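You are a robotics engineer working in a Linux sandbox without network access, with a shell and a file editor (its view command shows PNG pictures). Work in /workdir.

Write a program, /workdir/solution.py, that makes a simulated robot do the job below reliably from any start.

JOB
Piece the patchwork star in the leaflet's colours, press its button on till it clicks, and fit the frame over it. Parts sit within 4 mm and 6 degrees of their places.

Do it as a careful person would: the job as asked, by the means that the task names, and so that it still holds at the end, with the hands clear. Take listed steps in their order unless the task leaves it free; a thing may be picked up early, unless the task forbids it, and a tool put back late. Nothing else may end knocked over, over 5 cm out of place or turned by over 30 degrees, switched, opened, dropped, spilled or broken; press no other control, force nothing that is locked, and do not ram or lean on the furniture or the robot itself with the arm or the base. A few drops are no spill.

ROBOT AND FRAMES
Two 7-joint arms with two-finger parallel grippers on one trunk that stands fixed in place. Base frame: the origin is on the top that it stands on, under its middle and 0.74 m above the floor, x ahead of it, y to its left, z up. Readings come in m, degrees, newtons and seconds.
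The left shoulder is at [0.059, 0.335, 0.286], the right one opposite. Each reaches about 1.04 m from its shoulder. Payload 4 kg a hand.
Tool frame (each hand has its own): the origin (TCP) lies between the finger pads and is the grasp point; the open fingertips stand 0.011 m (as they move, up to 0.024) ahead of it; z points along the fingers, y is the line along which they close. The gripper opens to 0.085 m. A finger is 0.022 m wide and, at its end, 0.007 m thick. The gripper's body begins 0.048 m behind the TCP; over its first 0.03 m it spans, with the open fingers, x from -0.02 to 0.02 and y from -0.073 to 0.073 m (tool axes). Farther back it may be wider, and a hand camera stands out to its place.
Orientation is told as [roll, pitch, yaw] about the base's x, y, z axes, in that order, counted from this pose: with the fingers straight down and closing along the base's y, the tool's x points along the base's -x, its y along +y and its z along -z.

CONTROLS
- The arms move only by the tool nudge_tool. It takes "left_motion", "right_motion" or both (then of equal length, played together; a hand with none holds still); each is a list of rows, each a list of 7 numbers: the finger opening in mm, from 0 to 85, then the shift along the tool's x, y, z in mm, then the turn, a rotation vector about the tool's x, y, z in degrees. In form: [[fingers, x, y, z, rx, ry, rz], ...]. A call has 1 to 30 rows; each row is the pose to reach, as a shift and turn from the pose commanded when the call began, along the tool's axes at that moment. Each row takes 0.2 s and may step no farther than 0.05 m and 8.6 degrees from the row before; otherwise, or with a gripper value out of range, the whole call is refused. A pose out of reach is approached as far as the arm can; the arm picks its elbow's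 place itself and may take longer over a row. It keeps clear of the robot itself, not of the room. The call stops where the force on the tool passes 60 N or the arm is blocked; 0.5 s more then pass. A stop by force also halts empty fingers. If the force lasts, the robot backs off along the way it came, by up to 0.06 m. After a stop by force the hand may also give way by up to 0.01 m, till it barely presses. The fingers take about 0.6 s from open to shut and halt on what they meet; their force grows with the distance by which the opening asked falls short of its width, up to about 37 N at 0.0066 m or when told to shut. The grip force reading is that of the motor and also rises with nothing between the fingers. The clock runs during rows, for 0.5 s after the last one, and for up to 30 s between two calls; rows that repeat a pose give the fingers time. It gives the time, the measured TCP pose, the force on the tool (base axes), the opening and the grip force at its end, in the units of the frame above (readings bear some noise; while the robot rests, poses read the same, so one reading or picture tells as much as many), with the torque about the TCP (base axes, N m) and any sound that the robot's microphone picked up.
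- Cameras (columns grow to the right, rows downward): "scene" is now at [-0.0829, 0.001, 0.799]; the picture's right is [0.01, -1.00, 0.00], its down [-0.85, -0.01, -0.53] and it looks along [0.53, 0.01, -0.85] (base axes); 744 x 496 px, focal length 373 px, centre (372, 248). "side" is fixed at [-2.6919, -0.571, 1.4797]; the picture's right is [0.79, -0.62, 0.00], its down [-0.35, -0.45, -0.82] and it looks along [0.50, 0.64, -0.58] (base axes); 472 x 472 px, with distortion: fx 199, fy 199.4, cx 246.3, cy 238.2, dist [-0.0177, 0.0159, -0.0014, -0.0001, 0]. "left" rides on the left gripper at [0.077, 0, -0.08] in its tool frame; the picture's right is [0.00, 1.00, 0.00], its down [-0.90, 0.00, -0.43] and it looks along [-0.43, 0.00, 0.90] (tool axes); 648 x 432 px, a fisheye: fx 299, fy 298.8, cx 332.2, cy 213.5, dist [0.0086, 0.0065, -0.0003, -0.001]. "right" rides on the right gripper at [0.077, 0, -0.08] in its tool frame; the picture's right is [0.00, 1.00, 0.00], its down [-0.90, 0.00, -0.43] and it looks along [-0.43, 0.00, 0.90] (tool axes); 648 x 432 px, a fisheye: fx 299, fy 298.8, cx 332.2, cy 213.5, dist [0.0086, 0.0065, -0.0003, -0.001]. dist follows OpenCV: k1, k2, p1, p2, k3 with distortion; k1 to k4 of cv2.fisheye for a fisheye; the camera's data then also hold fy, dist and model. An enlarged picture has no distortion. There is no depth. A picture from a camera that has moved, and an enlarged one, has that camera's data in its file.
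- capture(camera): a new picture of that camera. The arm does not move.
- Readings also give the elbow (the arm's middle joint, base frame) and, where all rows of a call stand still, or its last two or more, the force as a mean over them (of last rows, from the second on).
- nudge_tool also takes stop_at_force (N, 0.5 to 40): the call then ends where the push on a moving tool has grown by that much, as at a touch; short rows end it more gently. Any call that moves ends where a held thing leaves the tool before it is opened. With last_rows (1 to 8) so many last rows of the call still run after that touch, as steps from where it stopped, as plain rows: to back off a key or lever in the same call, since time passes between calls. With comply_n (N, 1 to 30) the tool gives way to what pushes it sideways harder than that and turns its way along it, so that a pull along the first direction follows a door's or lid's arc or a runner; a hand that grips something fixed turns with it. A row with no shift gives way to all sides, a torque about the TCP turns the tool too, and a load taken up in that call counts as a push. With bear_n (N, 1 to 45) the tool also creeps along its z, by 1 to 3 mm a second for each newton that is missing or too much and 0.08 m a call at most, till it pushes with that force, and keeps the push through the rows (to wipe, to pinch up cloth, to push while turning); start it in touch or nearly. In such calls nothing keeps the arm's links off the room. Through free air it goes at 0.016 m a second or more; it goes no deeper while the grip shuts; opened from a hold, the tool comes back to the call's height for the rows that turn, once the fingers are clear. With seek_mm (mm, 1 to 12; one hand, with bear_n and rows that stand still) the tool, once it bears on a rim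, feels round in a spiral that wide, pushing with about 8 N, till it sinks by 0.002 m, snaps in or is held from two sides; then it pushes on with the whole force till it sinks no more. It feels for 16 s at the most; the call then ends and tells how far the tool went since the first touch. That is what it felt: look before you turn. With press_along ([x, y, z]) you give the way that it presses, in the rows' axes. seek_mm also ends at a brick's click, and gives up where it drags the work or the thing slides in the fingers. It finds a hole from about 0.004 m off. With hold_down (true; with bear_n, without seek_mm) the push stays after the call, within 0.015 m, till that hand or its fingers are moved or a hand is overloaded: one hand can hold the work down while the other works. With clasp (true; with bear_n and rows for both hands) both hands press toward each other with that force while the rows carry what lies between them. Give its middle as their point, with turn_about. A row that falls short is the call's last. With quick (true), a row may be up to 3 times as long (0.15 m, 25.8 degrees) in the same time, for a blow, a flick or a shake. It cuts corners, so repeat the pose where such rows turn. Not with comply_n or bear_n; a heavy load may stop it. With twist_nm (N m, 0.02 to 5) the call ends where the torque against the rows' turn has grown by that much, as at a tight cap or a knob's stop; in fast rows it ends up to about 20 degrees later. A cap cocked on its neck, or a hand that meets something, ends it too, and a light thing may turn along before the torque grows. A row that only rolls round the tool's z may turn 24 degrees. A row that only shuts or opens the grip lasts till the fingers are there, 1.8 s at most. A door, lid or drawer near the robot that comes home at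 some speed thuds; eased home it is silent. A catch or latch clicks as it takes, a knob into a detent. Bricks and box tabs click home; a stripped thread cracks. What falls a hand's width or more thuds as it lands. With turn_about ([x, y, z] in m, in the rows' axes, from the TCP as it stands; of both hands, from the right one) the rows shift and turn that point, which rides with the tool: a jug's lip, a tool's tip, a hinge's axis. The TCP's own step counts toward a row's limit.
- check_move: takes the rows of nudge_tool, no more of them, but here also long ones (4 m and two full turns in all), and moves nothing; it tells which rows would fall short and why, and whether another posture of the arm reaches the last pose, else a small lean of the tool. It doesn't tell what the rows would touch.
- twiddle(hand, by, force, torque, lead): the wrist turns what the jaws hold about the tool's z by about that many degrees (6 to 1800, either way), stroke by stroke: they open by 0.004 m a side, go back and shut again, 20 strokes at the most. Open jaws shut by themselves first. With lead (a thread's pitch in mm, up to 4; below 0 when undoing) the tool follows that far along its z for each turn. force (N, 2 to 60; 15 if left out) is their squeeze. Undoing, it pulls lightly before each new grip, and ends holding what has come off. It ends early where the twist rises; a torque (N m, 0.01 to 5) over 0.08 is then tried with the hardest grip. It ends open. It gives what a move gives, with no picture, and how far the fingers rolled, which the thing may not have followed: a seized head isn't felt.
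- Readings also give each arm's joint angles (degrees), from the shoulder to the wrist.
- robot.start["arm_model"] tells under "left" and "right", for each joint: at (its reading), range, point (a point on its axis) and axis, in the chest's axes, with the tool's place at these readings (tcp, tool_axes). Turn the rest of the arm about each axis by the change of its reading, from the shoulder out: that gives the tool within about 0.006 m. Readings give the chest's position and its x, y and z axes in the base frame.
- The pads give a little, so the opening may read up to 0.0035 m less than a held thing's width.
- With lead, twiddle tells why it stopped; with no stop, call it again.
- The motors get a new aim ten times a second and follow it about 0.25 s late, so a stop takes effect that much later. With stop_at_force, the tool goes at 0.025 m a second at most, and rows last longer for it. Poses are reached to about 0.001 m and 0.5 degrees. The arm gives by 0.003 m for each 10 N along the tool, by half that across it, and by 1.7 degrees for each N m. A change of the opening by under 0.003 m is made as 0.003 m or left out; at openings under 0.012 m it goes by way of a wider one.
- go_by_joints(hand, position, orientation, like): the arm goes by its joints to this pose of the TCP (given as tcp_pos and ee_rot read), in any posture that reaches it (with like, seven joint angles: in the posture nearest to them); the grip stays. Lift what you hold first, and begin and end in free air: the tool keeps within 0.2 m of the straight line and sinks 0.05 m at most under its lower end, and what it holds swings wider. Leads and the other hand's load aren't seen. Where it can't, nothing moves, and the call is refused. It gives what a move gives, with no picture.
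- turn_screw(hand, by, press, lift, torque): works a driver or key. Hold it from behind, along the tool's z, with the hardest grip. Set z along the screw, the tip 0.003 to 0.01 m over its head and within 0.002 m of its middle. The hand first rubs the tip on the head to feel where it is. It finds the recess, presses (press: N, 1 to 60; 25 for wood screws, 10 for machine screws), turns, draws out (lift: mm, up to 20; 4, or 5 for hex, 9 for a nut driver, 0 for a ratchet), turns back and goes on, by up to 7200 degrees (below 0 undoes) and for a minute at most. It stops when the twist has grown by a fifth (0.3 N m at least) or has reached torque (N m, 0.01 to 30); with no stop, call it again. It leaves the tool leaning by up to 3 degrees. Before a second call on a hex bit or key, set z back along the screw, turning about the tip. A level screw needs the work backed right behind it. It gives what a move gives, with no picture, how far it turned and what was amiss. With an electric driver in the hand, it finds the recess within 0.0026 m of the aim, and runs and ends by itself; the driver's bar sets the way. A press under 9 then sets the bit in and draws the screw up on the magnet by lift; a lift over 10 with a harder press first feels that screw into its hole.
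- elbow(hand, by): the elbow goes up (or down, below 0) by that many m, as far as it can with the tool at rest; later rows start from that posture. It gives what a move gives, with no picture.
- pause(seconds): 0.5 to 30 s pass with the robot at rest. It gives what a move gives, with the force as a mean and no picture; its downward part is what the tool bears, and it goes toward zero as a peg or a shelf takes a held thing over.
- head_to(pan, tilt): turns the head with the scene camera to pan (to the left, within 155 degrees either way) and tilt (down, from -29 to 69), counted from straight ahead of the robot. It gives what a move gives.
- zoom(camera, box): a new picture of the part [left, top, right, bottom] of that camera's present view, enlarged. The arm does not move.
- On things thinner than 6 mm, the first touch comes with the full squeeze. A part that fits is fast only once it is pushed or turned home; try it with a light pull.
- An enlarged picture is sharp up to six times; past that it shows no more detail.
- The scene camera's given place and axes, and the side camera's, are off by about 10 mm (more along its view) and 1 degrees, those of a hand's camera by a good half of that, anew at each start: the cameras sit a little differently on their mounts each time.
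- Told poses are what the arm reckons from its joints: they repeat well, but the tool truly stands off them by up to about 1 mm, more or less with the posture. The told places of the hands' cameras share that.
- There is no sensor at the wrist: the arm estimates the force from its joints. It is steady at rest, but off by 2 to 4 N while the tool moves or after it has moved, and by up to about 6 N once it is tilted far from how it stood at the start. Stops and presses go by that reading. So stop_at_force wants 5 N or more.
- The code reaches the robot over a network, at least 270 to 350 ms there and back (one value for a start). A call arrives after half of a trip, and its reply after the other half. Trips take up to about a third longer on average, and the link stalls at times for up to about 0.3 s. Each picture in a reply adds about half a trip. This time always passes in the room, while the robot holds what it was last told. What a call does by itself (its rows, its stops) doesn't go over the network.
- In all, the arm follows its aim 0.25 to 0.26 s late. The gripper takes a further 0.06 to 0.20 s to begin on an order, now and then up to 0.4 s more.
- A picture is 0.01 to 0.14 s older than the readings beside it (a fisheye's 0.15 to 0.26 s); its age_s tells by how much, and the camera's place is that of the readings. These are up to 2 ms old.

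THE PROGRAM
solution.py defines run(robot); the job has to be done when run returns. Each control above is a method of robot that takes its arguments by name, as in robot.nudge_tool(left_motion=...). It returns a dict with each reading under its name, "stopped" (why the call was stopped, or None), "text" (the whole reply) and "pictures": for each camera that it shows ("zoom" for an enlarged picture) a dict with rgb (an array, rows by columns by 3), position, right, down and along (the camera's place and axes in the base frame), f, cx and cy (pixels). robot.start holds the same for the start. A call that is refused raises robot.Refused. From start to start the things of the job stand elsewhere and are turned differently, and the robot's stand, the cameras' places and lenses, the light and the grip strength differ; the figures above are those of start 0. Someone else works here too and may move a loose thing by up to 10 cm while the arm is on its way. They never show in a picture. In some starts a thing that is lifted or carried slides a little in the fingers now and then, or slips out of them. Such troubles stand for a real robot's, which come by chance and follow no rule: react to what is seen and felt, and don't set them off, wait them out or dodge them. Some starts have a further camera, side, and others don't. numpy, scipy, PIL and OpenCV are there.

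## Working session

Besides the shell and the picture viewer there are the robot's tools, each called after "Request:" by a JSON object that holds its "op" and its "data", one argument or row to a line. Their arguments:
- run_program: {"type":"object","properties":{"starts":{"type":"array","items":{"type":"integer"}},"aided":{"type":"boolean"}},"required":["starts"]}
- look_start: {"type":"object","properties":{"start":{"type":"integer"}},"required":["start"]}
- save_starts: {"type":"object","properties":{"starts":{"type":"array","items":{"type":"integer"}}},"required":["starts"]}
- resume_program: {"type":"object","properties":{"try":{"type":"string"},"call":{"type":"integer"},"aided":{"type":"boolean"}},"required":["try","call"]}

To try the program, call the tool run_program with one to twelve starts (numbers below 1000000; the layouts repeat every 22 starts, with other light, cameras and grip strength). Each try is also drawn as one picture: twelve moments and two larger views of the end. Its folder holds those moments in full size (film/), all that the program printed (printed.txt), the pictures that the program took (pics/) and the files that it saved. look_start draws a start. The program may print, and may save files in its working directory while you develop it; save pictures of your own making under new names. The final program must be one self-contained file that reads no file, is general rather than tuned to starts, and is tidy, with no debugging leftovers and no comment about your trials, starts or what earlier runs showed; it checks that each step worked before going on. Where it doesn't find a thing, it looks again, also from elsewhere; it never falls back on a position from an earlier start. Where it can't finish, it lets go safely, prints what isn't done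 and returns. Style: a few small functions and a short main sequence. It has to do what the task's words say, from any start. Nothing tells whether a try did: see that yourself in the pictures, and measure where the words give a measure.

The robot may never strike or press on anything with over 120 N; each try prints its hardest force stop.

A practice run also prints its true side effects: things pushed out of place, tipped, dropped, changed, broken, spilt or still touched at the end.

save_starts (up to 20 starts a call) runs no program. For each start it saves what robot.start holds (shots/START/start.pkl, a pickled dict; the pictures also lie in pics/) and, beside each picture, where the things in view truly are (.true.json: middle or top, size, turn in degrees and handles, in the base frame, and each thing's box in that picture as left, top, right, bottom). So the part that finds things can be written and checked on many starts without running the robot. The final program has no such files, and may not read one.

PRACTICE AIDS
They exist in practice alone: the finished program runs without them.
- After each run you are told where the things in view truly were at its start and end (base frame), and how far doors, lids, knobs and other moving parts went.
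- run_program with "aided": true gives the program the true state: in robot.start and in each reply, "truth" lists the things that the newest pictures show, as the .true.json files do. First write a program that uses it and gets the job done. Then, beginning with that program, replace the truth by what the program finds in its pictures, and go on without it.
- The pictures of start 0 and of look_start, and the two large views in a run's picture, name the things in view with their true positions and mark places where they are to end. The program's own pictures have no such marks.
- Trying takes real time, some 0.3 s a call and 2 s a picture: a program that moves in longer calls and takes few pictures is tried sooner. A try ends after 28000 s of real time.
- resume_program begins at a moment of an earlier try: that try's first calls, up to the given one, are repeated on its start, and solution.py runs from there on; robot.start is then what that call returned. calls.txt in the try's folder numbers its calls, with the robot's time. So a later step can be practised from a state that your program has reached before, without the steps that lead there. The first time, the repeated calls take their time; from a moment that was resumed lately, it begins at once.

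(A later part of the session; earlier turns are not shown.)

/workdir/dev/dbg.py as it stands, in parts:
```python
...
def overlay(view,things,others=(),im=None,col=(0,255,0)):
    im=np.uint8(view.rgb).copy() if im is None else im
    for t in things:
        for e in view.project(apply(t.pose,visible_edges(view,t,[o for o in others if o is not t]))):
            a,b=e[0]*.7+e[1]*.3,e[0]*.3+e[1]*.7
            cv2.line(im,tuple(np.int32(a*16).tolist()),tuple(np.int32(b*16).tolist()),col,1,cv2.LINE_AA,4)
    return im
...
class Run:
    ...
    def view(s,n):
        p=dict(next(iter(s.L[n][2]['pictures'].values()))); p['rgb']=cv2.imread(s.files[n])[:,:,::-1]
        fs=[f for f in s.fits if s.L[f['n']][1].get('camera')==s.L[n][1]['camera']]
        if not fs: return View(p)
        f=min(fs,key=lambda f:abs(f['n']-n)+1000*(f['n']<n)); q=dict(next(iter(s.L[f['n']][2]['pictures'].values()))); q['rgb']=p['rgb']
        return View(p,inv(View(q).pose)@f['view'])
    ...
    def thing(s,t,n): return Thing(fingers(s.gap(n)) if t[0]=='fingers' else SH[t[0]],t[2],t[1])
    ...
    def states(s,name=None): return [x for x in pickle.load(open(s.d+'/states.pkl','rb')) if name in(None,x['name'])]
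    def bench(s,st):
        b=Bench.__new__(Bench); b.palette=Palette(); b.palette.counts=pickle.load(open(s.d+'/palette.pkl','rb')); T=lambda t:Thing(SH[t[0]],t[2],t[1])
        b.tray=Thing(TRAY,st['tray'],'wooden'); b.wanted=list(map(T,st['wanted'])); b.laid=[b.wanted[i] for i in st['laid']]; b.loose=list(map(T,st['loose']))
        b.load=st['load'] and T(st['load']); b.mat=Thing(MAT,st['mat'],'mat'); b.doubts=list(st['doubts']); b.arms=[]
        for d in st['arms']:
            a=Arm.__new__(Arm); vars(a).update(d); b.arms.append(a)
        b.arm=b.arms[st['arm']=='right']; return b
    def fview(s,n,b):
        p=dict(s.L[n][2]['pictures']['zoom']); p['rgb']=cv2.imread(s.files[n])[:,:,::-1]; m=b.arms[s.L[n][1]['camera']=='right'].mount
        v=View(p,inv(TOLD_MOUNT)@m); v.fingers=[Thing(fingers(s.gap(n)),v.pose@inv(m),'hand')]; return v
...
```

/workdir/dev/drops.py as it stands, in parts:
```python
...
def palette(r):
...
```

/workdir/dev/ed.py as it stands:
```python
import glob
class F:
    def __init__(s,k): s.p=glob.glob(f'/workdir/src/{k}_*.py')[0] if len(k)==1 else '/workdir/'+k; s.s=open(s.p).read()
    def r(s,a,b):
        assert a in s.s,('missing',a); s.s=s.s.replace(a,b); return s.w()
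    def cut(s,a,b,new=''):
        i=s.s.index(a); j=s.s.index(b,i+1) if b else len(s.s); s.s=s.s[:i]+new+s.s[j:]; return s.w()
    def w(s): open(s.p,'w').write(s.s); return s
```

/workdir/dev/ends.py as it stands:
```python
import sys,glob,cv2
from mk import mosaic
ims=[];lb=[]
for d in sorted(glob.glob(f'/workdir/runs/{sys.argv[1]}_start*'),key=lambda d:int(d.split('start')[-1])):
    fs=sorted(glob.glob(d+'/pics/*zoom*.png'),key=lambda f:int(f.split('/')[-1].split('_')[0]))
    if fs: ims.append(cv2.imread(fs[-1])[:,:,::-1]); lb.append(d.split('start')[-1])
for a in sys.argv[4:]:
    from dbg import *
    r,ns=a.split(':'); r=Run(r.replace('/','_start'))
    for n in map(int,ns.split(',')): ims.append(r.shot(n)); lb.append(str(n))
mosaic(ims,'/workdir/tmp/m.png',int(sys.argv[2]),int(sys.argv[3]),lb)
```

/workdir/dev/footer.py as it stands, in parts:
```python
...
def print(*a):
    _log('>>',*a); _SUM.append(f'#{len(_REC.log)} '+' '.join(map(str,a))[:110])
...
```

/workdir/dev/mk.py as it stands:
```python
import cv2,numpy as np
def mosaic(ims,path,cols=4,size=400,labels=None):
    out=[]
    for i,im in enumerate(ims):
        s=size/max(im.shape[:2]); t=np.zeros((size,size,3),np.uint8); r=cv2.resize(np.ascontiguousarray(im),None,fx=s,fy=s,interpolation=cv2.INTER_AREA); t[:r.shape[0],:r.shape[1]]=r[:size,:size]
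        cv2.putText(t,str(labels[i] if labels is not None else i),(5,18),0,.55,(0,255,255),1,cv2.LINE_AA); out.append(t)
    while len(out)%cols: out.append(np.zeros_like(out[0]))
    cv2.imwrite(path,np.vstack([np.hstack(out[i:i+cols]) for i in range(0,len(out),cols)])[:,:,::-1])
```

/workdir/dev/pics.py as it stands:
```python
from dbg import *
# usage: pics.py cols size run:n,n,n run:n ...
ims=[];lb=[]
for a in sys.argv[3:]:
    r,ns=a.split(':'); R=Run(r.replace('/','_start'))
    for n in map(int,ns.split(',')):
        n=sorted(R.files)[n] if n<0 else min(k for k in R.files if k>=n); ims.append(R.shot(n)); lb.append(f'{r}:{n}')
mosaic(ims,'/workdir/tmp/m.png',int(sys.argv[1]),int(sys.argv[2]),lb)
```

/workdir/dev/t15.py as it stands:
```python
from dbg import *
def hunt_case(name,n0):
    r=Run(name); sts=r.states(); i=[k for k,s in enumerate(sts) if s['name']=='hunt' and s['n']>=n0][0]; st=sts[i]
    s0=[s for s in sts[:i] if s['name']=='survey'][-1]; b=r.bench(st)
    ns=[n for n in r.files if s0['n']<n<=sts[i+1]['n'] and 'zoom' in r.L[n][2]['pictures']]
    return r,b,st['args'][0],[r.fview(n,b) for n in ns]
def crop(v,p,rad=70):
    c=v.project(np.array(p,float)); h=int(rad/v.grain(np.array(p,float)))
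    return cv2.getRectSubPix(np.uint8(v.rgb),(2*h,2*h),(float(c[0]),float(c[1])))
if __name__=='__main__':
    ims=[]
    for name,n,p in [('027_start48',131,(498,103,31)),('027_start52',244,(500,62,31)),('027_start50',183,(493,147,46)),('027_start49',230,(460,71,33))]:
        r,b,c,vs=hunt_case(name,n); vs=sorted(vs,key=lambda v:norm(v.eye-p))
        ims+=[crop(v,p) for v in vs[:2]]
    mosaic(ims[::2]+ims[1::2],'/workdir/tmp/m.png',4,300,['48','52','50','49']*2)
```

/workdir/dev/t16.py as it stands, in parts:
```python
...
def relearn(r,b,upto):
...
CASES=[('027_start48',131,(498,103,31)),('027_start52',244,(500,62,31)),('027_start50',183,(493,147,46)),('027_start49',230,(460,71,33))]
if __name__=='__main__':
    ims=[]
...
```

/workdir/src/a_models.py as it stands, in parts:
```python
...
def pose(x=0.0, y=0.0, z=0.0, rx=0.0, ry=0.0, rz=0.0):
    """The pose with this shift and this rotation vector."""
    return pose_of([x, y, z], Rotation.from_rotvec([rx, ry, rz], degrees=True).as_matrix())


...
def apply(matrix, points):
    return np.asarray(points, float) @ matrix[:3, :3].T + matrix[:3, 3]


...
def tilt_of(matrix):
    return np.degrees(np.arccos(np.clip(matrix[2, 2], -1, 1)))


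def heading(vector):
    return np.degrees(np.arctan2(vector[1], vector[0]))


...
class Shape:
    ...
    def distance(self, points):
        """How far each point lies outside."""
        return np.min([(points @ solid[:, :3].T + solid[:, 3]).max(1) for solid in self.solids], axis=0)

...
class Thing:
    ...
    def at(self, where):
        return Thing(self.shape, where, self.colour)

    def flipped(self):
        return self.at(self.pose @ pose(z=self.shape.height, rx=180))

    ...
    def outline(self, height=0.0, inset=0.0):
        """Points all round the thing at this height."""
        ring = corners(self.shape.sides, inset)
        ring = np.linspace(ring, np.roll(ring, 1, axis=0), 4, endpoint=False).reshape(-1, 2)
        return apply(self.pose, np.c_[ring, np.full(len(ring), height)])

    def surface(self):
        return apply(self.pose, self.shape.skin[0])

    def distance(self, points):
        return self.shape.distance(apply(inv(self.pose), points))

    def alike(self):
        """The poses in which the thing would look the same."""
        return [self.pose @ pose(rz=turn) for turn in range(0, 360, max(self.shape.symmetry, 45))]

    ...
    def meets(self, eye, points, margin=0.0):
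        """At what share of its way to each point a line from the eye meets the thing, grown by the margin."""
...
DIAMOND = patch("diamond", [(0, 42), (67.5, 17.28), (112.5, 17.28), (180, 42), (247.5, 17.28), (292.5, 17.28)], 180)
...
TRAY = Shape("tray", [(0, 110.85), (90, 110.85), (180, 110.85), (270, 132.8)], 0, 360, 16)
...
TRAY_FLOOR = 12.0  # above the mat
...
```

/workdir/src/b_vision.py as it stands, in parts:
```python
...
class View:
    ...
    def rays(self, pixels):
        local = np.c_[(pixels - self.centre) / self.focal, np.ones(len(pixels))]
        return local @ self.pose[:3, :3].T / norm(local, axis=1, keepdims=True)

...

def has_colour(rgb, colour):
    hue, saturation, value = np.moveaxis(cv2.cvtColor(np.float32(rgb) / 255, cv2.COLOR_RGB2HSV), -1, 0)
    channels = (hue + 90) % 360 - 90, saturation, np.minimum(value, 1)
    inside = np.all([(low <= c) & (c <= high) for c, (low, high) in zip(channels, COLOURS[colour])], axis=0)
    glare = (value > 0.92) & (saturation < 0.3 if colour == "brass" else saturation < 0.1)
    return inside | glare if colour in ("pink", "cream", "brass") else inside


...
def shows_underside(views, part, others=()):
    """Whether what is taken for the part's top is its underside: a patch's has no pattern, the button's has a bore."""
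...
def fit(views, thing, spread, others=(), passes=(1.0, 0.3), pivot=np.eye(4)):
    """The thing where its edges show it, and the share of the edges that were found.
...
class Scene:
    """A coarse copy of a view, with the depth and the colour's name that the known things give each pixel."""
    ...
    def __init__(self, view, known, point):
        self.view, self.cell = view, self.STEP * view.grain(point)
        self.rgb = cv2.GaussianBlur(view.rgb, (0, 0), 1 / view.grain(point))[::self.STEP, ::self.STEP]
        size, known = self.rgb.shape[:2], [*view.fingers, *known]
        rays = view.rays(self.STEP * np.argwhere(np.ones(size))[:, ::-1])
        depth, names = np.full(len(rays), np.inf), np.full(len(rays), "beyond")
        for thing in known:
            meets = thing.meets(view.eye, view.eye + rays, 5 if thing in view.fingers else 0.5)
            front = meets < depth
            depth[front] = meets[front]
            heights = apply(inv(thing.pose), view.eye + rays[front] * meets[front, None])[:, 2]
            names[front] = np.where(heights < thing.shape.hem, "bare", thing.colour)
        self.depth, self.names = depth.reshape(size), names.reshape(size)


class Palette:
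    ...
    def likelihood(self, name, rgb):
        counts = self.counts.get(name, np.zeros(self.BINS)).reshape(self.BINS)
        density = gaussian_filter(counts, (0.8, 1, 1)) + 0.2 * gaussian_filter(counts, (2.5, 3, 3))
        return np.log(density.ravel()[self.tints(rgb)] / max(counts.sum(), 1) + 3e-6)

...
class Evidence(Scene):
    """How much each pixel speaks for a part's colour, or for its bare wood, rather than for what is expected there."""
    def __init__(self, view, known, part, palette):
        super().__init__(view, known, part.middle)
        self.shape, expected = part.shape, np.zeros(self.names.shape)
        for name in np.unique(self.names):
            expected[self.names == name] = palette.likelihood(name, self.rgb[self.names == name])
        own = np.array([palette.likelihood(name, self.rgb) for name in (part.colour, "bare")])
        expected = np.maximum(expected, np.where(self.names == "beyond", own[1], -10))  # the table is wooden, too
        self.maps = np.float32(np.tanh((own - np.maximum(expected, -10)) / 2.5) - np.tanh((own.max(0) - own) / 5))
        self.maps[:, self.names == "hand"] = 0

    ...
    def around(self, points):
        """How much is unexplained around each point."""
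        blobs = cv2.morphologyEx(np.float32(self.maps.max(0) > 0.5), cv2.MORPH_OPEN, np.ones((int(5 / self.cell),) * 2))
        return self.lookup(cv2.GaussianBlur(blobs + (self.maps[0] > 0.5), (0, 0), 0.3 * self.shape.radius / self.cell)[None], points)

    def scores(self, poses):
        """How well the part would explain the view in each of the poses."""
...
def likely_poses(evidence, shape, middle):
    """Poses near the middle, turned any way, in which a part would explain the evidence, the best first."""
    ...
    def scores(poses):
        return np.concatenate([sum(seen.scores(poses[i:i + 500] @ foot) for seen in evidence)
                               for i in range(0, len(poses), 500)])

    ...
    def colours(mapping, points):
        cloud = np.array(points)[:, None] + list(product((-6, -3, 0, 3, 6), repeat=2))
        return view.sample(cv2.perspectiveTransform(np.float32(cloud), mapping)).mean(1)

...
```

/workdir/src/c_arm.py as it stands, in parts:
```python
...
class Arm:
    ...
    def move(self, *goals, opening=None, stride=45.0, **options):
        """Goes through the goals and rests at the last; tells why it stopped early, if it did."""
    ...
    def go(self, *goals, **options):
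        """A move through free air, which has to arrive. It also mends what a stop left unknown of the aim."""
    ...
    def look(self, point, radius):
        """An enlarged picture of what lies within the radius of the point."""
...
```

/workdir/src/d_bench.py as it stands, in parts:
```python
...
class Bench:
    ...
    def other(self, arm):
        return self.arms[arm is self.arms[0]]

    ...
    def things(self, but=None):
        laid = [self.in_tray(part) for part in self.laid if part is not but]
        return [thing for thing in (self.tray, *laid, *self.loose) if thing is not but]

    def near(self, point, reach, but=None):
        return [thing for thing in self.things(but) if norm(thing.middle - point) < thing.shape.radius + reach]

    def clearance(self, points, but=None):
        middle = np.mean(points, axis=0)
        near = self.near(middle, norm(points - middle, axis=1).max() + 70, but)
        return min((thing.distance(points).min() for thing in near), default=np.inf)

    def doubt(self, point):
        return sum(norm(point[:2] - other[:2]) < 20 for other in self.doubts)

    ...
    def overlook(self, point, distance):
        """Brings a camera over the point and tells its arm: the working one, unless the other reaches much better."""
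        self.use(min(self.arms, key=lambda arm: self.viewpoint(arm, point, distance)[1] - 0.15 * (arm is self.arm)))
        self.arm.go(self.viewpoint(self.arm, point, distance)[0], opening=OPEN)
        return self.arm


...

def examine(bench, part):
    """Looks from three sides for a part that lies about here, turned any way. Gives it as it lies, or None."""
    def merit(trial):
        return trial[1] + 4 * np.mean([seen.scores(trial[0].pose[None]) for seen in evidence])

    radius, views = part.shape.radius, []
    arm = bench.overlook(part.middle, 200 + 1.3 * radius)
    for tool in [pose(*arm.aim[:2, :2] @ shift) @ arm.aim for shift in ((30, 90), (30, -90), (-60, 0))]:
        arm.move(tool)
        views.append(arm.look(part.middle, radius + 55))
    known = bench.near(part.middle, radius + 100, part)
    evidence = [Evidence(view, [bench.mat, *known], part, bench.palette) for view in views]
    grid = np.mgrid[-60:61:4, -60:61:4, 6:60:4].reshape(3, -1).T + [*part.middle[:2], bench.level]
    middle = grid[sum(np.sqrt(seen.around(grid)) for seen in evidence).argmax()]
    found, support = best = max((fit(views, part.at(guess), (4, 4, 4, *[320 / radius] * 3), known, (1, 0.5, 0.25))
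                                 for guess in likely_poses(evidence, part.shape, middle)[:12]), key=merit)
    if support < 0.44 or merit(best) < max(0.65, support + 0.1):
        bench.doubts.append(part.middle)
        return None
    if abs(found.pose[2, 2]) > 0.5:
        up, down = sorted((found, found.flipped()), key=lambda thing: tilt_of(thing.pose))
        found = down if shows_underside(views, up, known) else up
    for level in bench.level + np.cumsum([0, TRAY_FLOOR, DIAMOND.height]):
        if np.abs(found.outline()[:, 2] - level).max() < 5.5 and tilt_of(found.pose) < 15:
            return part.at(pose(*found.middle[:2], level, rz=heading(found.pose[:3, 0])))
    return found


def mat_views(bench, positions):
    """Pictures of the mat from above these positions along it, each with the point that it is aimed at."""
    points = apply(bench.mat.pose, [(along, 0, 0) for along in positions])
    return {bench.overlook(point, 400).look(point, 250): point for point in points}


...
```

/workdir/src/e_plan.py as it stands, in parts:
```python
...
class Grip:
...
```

View /workdir/tmp/m.png

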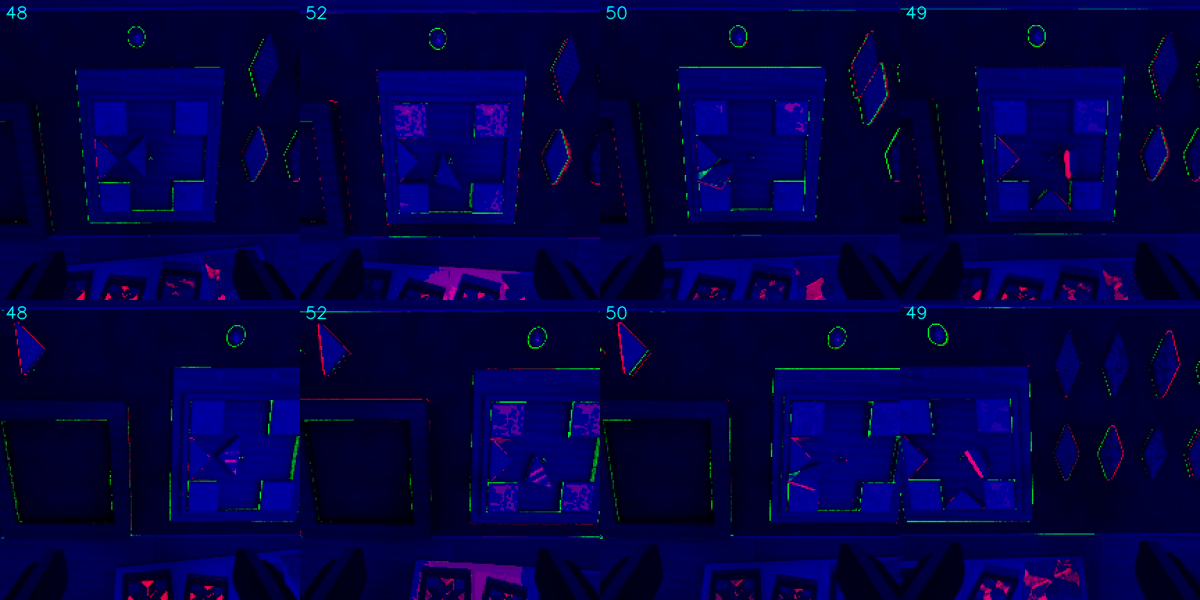

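```bash
cd /workdir && cat > dev/t17.py <<'EOF'
from t16 import *
ims=[]
for name,n,p in CASES:
    r,b,c,vs=hunt_case(name,n); vs=sorted(vs,key=lambda v:norm(v.eye-p))
    for v in vs[:2]:
        e=Scene(v,[b.mat,*b.things()],b.tray.middle); hue=cv2.cvtColor(e.rgb/255,cv2.COLOR_RGB2HSV)[...,0]; m=e.names=='wooden'
        d=hue-np.median(hue[m]); im=cv2.applyColorMap(np.uint8(np.clip(d/16,0,1)*255),cv2.COLORMAP_JET)[...,::-1]*m[...,None]
        ys,xs=np.nonzero(m); ims.append(np.uint8(im[ys.min():ys.max(),xs.min():xs.max()]))
mosaic(ims[::2]+ims[1::2],'/workdir/tmp/m.png',4,250,['48','52','50','49']*2)
EOF
./py t17.py
```

```text
(no output)
```

View /workdir/tmp/m.png

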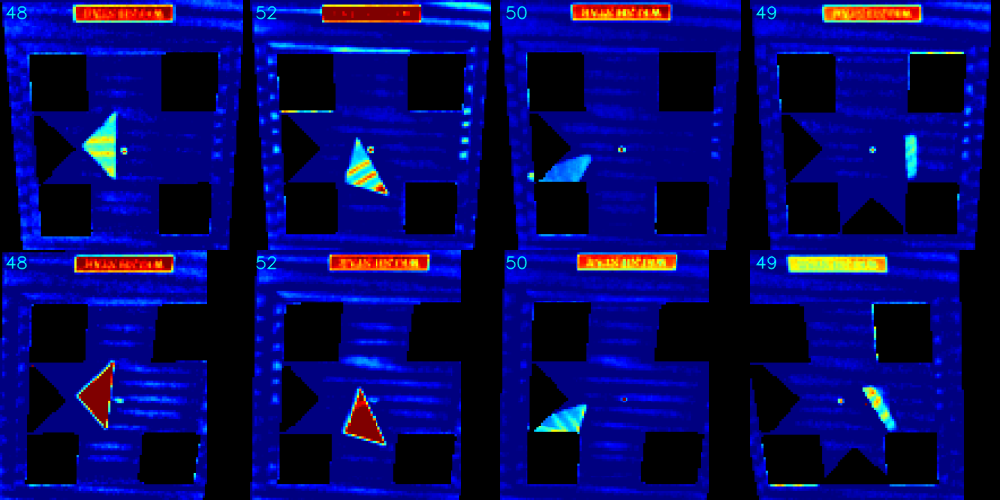

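```bash
cd /workdir; cd dev; python3 - <<'EOF'
from ed import F
F('a').r('''    def alike(self):''','''    def colours(self, points):
        """The name of its colour at each of these points."""
        _, y, z = apply(inv(self.pose), points).T
        return np.select([z < self.shape.hem, (y < -104) & (self.shape is TRAY)], ["bare", "plate"], self.colour)

    def alike(self):''')
F('b').cut('            heights = apply(inv(thing.pose), view.eye','        self.depth, self.names =','''            names[front] = thing.colours(view.eye + rays[front] * meets[front, None])
''').cut('        own = np.array([palette.likelihood(name, self.rgb)','        self.maps[:, self.names == "hand"]','''        colour, wooden, bare, cream = (palette.likelihood(name, self.rgb) for name in (part.colour, "wooden", "bare", "cream"))
        own = np.array([colour, np.max([wooden, bare, cream - 2], axis=0)])
        expected = np.maximum(expected, np.where(self.names == "beyond", own[1], -10))  # the table is wooden, too
        self.maps = np.float32(np.tanh((own - np.maximum(expected, -10)) / 2.5) - np.tanh((own.max(0) - own) / 5))
        hue = hsv(self.rgb)[0]
        tray = (self.names == "wooden") & (hue < 70)
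        if tray.any():  # a patch's wood is a little yellower than the tray's
            self.maps[1, tray] = np.minimum(self.maps[1, tray] + np.clip(hue[tray] - np.median(hue[tray]) - 3, -0.4, 1), 1)
''').r('''def has_colour(rgb, colour):
    hue, saturation, value = np.moveaxis(cv2.cvtColor(np.float32(rgb) / 255, cv2.COLOR_RGB2HSV), -1, 0)
    channels = (hue + 90) % 360 - 90, saturation, np.minimum(value, 1)
''','''def hsv(rgb):
    hue, saturation, value = np.moveaxis(cv2.cvtColor(np.float32(rgb) / 255, cv2.COLOR_RGB2HSV), -1, 0)
    return (hue + 90) % 360 - 90, saturation, np.minimum(value, 1)


def has_colour(rgb, colour):
    _, saturation, value = channels = hsv(rgb)
''')
F('d').cut('def examine(','def mat_views','''def pose_in(bench, part, views):
    """The part as these views from several sides show it lying about here, turned any way; or None."""
    def merit(trial):
        return trial[1] + 4 * np.mean([seen.scores(trial[0].pose[None]) for seen in evidence])

    known = bench.near(part.middle, part.shape.radius + 100, part)
    evidence = [Evidence(view, [bench.mat, *known], part, bench.palette) for view in views]
    grid = np.mgrid[-60:61:4, -60:61:4, 6:60:4].reshape(3, -1).T + [*part.middle[:2], bench.level]
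    middle = grid[sum(np.sqrt(seen.around(grid)) for seen in evidence).argmax()]
    spread = (4, 4, 4, *[320 / part.shape.radius] * 3)
    found, support = best = max((fit(views, part.at(guess), spread, known, (1, 0.5, 0.25))
                                 for guess in likely_poses(evidence, part.shape, middle)[:12]), key=merit)
    if support < 0.44 or merit(best) < max(0.65, support + 0.1):
        return None
    if abs(found.pose[2, 2]) > 0.5:
        up, down = sorted((found, found.flipped()), key=lambda thing: tilt_of(thing.pose))
        found = down if shows_underside(views, up, known) else up
    for level in bench.level + np.cumsum([0, TRAY_FLOOR, DIAMOND.height]):
        if np.abs(found.outline()[:, 2] - level).max() < 5.5 and tilt_of(found.pose) < 15:
            return part.at(pose(*found.middle[:2], level, rz=heading(found.pose[:3, 0])))
    return found


def examine(bench, part):
    """Looks from three sides for a part that lies about here. Gives it as it lies, or None."""
    arm, views = bench.overlook(part.middle, 200 + 1.3 * part.shape.radius), []
    for tool in [pose(*arm.aim[:2, :2] @ shift) @ arm.aim for shift in ((30, 90), (30, -90), (-60, 0))]:
        arm.move(tool)
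        views.append(arm.look(part.middle, part.shape.radius + 55))
    found = pose_in(bench, part, views)
    if not found:
        bench.doubts.append(part.middle)
    return found


''')
EOF
cat > t18.py <<'EOF'
# ./py t18.py 027/49:230,270 ... : replays the first examine call at or after each number
from t16 import *
import t16, dbg
_PAL={}
def ex_case(name,n0):
    r=Run(name.replace('/','_start')); st=[s for s in r.states('examine') if s['n']>=n0][0]; b=r.bench(st)
    if name not in _PAL: _PAL[name]=b.palette if 'bare' in b.palette.counts else relearn(r,b,9999)
    b.palette=_PAL[name]; t=st['args'][0]; part=next((p for p in b.loose if np.allclose(p.pose,t[2])),Thing(SH[t[0]],t[2],t[1]))
    ns=[n for n in r.files if n>st['n']]; end=[f['n'] for f in r.fits if f['n']>st['n'] and f['who'] in('examine','pose_in')][0]
    return r,b,part,[r.fview(n,b) for n in ns if n<=end][-3:],end
TR=[]; _f=dbg.fit
def _fit(*a,**k):
    x=_f(*a,**k); TR.append(x); return x
dbg.fit=_fit
if __name__=='__main__':
    ims=[];lb=[]
    for a in sys.argv[1:]:
        name,ns=a.split(':')
        for n in map(int,ns.split(',')):
            r,b,part,vs,end=ex_case(name,n); TR.clear(); t0=time.time(); f=pose_in(b,part,vs); best=max(TR,key=lambda x:x[1])
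            print(name,end,part,f and (f.middle.round(1),int(tilt_of(f.pose)),f.pose[2,:2].round(2)),'best s',round(best[1],2),best[0].middle.round(),round(time.time()-t0))
            g=f or best[0]
            for v in vs:
                v.rgb=np.float32(overlay(v,[g],b.near(g.middle,80,part),col=(0,255,0) if f else (0,0,255))); ims.append(crop(v,g.middle,g.shape.radius+15)); lb.append(f'{name}:{end}')
    mosaic(ims,'/workdir/tmp/m.png',6,210,lb)
EOF
cd ..; ./show 027/49 235 365 | grep -- "->" | tr '\n' ' '; ./show 027/49 256 259 | cut -c1-120; ./show 027/50 190 430 | grep  "fit examine" | grep "\[[45][0-9][0-9].[0-9] 1" | cut -c1-90; ./py t18.py 027/49:240,270 027/50:194,360
```

```text
   -> ('[457.2 66.3 33.5]', 89)    -> ('[457.1 66.7 32.8]', 91)    -> ('[458.5 68.1 33.8]', 90)    -> ('[458.8 69.4 33.0]', 89)    -> ('[459.7 70.3 33.6]', 89) #256 fit check_patches wooden tray s=0.64 [478.0 88.2 22.0] yaw 45.1 tilt 0.0 d [0.0 -0.4 0.0 0.0 0.0 0.0]
#256 fit check_patches cream square s=0.51 [477.8 175.8 22.0] yaw 45.2 tilt 0.0 d [1.7 1.6 0.0 0.0 0.0 0.0]
#256 fit check_patches cream square s=0.57 [393.1 88.2 22.0] yaw 135.4 tilt 0.0 d [-0.1 -0.4 0.0 0.0 0.0 0.3]
#256 fit check_patches cream square s=0.55 [479.5 3.9 22.0] yaw -134.8 tilt 0.0 d [-1.6 0.3 0.0 0.0 0.0 0.1]
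#256 fit check_patches cream square s=0.65 [563.2 88.8 22.0] yaw -44.7 tilt 0.0 d [-0.3 0.2 0.0 0.0 0.0 0.1]
#256 fit check_patches pink triangle s=0.59 [524.2 136.1 22.0] yaw 43.2 tilt 0.0 d [-1.3 1.0 0.0 0.0 0.0 -1.9]
#256 fit check_patches pink triangle s=0.57 [430.1 136.0 22.0] yaw 135.3 tilt 0.0 d [-0.2 -0.1 0.0 0.0 0.0 0.2]
#256 == install pink triangle
#256 == bring pink triangle
#257 t583.8 l n4 g36 [457.8 64.8 113.8] [-1.2 -4.7 144.7] F [0.5 -0.4 -0.3] gap 36.0 OFF [-0.3 0.1 -0.2][0.0 -0.1 -0.1]
#258 t585.8 l n2 g36 [458.6 64.8 73.5] [-1.2 -4.7 144.7] F [-0.5 -0.4 -0.6] gap 36.0 OFF [0.5 0.1 -0.1][0.0 -0.1 -0.1]
#259 t587.6 l n6 g36 [457.7 65.0 64.8] [-1.2 -4.7 144.7] F [-2.1 0.7 0.7] gap 36.0 FORCE row 5 OFF [0.0 0.0 0.0][0.0 -0.
>> Trouble: FORCE row 5 
#259 == let_go
#201 fit examine pink triangle s=0.43 [511.2 148.0 35.9] yaw -138.2 tilt 110.4 d [1.4 -3.9
#251 fit examine pink triangle s=0.51 [517.0 152.3 47.7] yaw -119.6 tilt 131.3 d [-2.9 1.9
#258 fit examine pink triangle s=0.43 [513.5 153.1 38.4] yaw -140.3 tilt 102.3 d [-3.5 2.1
#308 fit examine pink triangle s=0.45 [515.5 152.2 43.3] yaw -129.3 tilt 116.4 d [-1.6 1.3
027/49 254 pink triangle (array([456.9,  66.5,  33.2]), 88, array([0.71, 0.71])) best s 0.58 [457.  66.  33.] 5
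027/49 280 pink triangle (array([457.1,  66.7,  32.9]), 90, array([0.71, 0.71])) best s 0.52 [458.  67.  35.] 6
027/50 201 pink triangle (array([494.3, 147.5,  47.2]), 131, array([-0.69, -0.29])) best s 0.7 [494. 148.  47.] 5
027/50 372 pink triangle (array([241.6, 181. ,  76.8]), 72, array([-0.55, -0.78])) best s 0.52 [242. 181.  77.] 5
```

View /workdir/tmp/m.png

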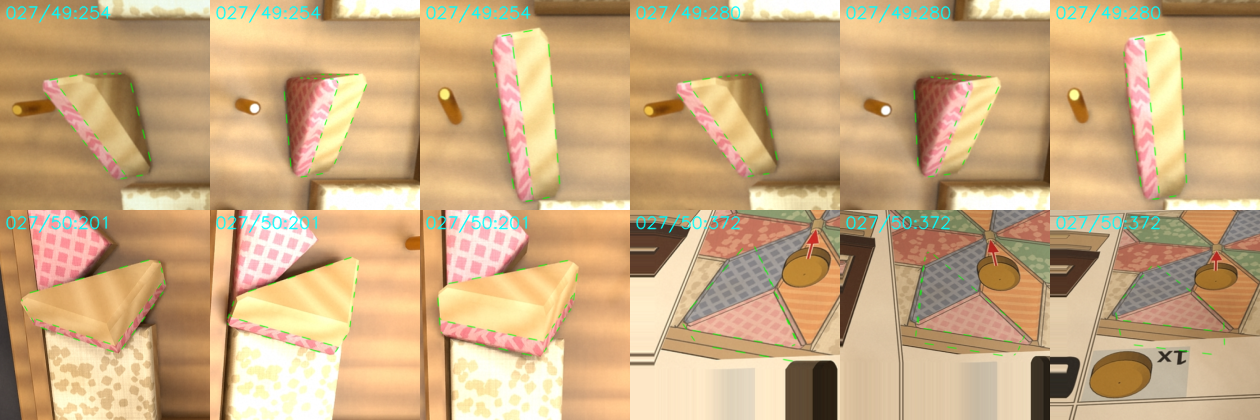

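```bash
cd /workdir; cd dev; python3 - <<'EOF'
from ed import F
F('a').cut('    half = [(x, face + depth','    return np.r_[half','''    pad = [(x, 0) for x in (-7, -2.5, 2.5, 7)] + list(product((-11, 11), (4, 15, 26, 37)))
    half = [(x, face + depth, tip - back) for x, back in pad for depth in (0, 6.6)]
    half += [(x, face + depth, tip - back) for x in (-8, -3, 3, 8) for depth, back in np.linspace((12, 6), (30, 38), 7)]
    half += [(x, y, z) for x in (-16, 16) for y, z in np.linspace((face + 30, tip - 42), (64 + gap / 9, -48), 3)]
    half += [(100, 45, -68), (100, 0, -68), (-45, 45, -160)]
''')
F('d').r('''    if support < 0.44 or merit(best) < max(0.65, support + 0.1):
''','''    afloat = min(found.surface()[:, 2].min() - bench.level, bench.clearance(found.surface(), part))
    if support < 0.44 or merit(best) < max(0.65, support + 0.1) or not -9 < afloat < 5:
''').r('-220:221:5, 20:41:20','-220:191:5, 20:41:20').r('''    for point in bench.doubts:
''','''    for other in bench.loose:
        signs[other.distance(grid * [1, 1, 0] + [0, 0, other.middle[2]]) < 5] *= 0.4
    for point in bench.doubts:
''').r('''        self.doubts = []  # where a look from afar has been misleading
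''','''        self.doubts = []  # where a look or a grip has come to nothing
        self.random = np.random.default_rng(0)
''')
F('e').r('''            if strain < 1:
                yield Grip(arm, hold, width, width + margin, cost + strain + extra)
''','''            variety = 0.4 * bench.doubt(part.middle) * bench.random.random()  # so as not to repeat what has failed
            if strain < 1:
                yield Grip(arm, hold, width, width + margin, cost + strain + extra + variety)
''')
F('f').r('''    arm.go(tool, stride=4, stop_at_force=10)
    arm.move(opening=grip.width - 8)
    if abs(arm.gap - grip.width) > 2.5:
''','''    stopped = arm.move(tool, stride=4, stop_at_force=10) or arm.move(opening=grip.width - 8)
    if stopped or abs(arm.gap - grip.width) > 2.5:
''')
EOF
cd ..; ./show 027/51 | grep -n "install pink" | sed -n '6,8p'; ./show 027/51 655 700 | grep -v "^#[0-9]* t" | grep -m1 -B17 -A3 "install pink" | cut -c1-130; ./py pics.py 1 600 027/51:695; ./py ends.py 027 3 420
```

```text
524:#424 == install pink triangle
820:#625 == install pink triangle
839:#627 == install pink triangle
#655 fit check_patches wooden tray s=0.75 [477.4 87.9 20.6] yaw 45.0 tilt 0.0 d [0.0 -0.0 0.0 0.0 0.0 -0.0]
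#655 fit check_patches cream square s=0.59 [477.4 173.9 20.6] yaw 45.0 tilt 0.0 d [0.5 0.5 0.0 0.0 0.0 -0.0]
#655 fit check_patches cream square s=0.73 [391.1 88.1 20.6] yaw 135.3 tilt 0.0 d [0.8 0.5 0.0 0.0 0.0 0.3]
#655 fit check_patches cream square s=0.90 [477.2 2.4 20.6] yaw -134.7 tilt 0.0 d [0.2 0.1 0.0 0.0 0.0 0.3]
#655 fit check_patches cream square s=0.90 [562.5 87.5 20.6] yaw -44.8 tilt 0.0 d [0.1 -0.4 0.0 0.0 0.0 0.2]
#655 fit check_patches pink triangle s=0.76 [525.7 137.2 20.6] yaw 45.2 tilt 0.0 d [1.3 0.7 0.0 0.0 0.0 0.2]
#655 fit check_patches pink triangle s=0.71 [430.3 38.2 20.6] yaw -134.8 tilt 0.0 d [0.6 1.9 0.0 0.0 0.0 0.3]
#655 fit check_patches red diamond s=0.70 [495.4 131.1 20.6] yaw 67.1 tilt 0.0 d [0.6 -0.1 0.0 0.0 0.0 -0.3]
#655 fit check_patches blue diamond s=0.71 [460.0 132.3 20.6] yaw 112.2 tilt 0.0 d [1.5 -0.9 0.0 0.0 0.0 -0.3]
#655 fit check_patches orange diamond s=0.87 [432.9 105.7 20.6] yaw 157.6 tilt 0.0 d [1.7 0.6 0.0 0.0 0.0 0.1]
#655 fit check_patches green diamond s=0.81 [432.7 70.7 20.6] yaw -156.8 tilt 0.0 d [1.6 -1.2 0.0 0.0 0.0 0.7]
#655 fit check_patches red diamond s=0.71 [458.1 44.0 20.6] yaw -112.6 tilt 0.0 d [1.7 -1.0 0.0 0.0 0.0 -0.1]
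#655 fit check_patches pink triangle s=0.79 [428.3 135.6 20.6] yaw 135.0 tilt 0.0 d [0.7 1.0 0.0 0.0 0.0 0.0]
#655 fit check_patches blue diamond s=0.82 [494.7 45.1 20.6] yaw -67.2 tilt 0.0 d [-0.0 -0.4 0.0 0.0 0.0 0.3]
#655 fit check_patches orange diamond s=0.82 [521.1 69.8 20.6] yaw -22.6 tilt 0.0 d [1.1 0.1 0.0 0.0 0.0 -0.0]
#655 fit check_patches green diamond s=0.68 [520.3 105.3 20.6] yaw 21.6 tilt 0.0 d [0.1 -0.3 0.0 0.0 0.0 -0.9]
#655 fit check_patches pink triangle s=0.00 [525.2 39.9 20.6] yaw -45.0 tilt 0.0 d [0.0 0.0 0.0 0.0 0.0 -0.0]
#655 == install pink triangle
#657 fit check_patches wooden tray s=0.76 [477.3 87.9 20.6] yaw 45.0 tilt 0.0 d [-0.0 0.1 0.0 0.0 0.0 -0.0]
#657 fit check_patches cream square s=0.60 [477.4 173.9 20.6] yaw 45.0 tilt 0.0 d [0.5 0.4 0.0 0.0 0.0 -0.0]
#657 fit check_patches cream square s=0.75 [391.1 88.2 20.6] yaw 135.3 tilt 0.0 d [0.8 0.5 0.0 0.0 0.0 0.3]Traceback (most recent call last):
  File "/workdir/./show", line 10, in <module>
    if a<=n<=b: print(l[:260])
                ~~~~~^^^^^^^^^
BrokenPipeError: [Errno 32] Broken pipe
```

```bash
cd /workdir && ls && wc -l src/*.py && cat mk.sh
```

```text
__pycache__
dev
mk.sh
pics
py
runs
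shots
show
solution.py
src
start0
tmp
  257 src/a_models.py
  339 src/b_vision.py
  156 src/c_arm.py
  286 src/d_bench.py
  136 src/e_plan.py
  234 src/f_job.py
 1408 total
#!/bin/bash
# usage: mk.sh [extra files]; builds the dev solution.py (with recorder). "mk.sh clean" builds the final one.
cd /workdir
if [ "$1" = clean ]; then cat src/[a-z]_*.py > solution.py; else cat src/[a-z]_*.py "$@" dev/armmodel.py dev/footer.py > solution.py; fi
python3 -c "import solution" && wc -l solution.py
```

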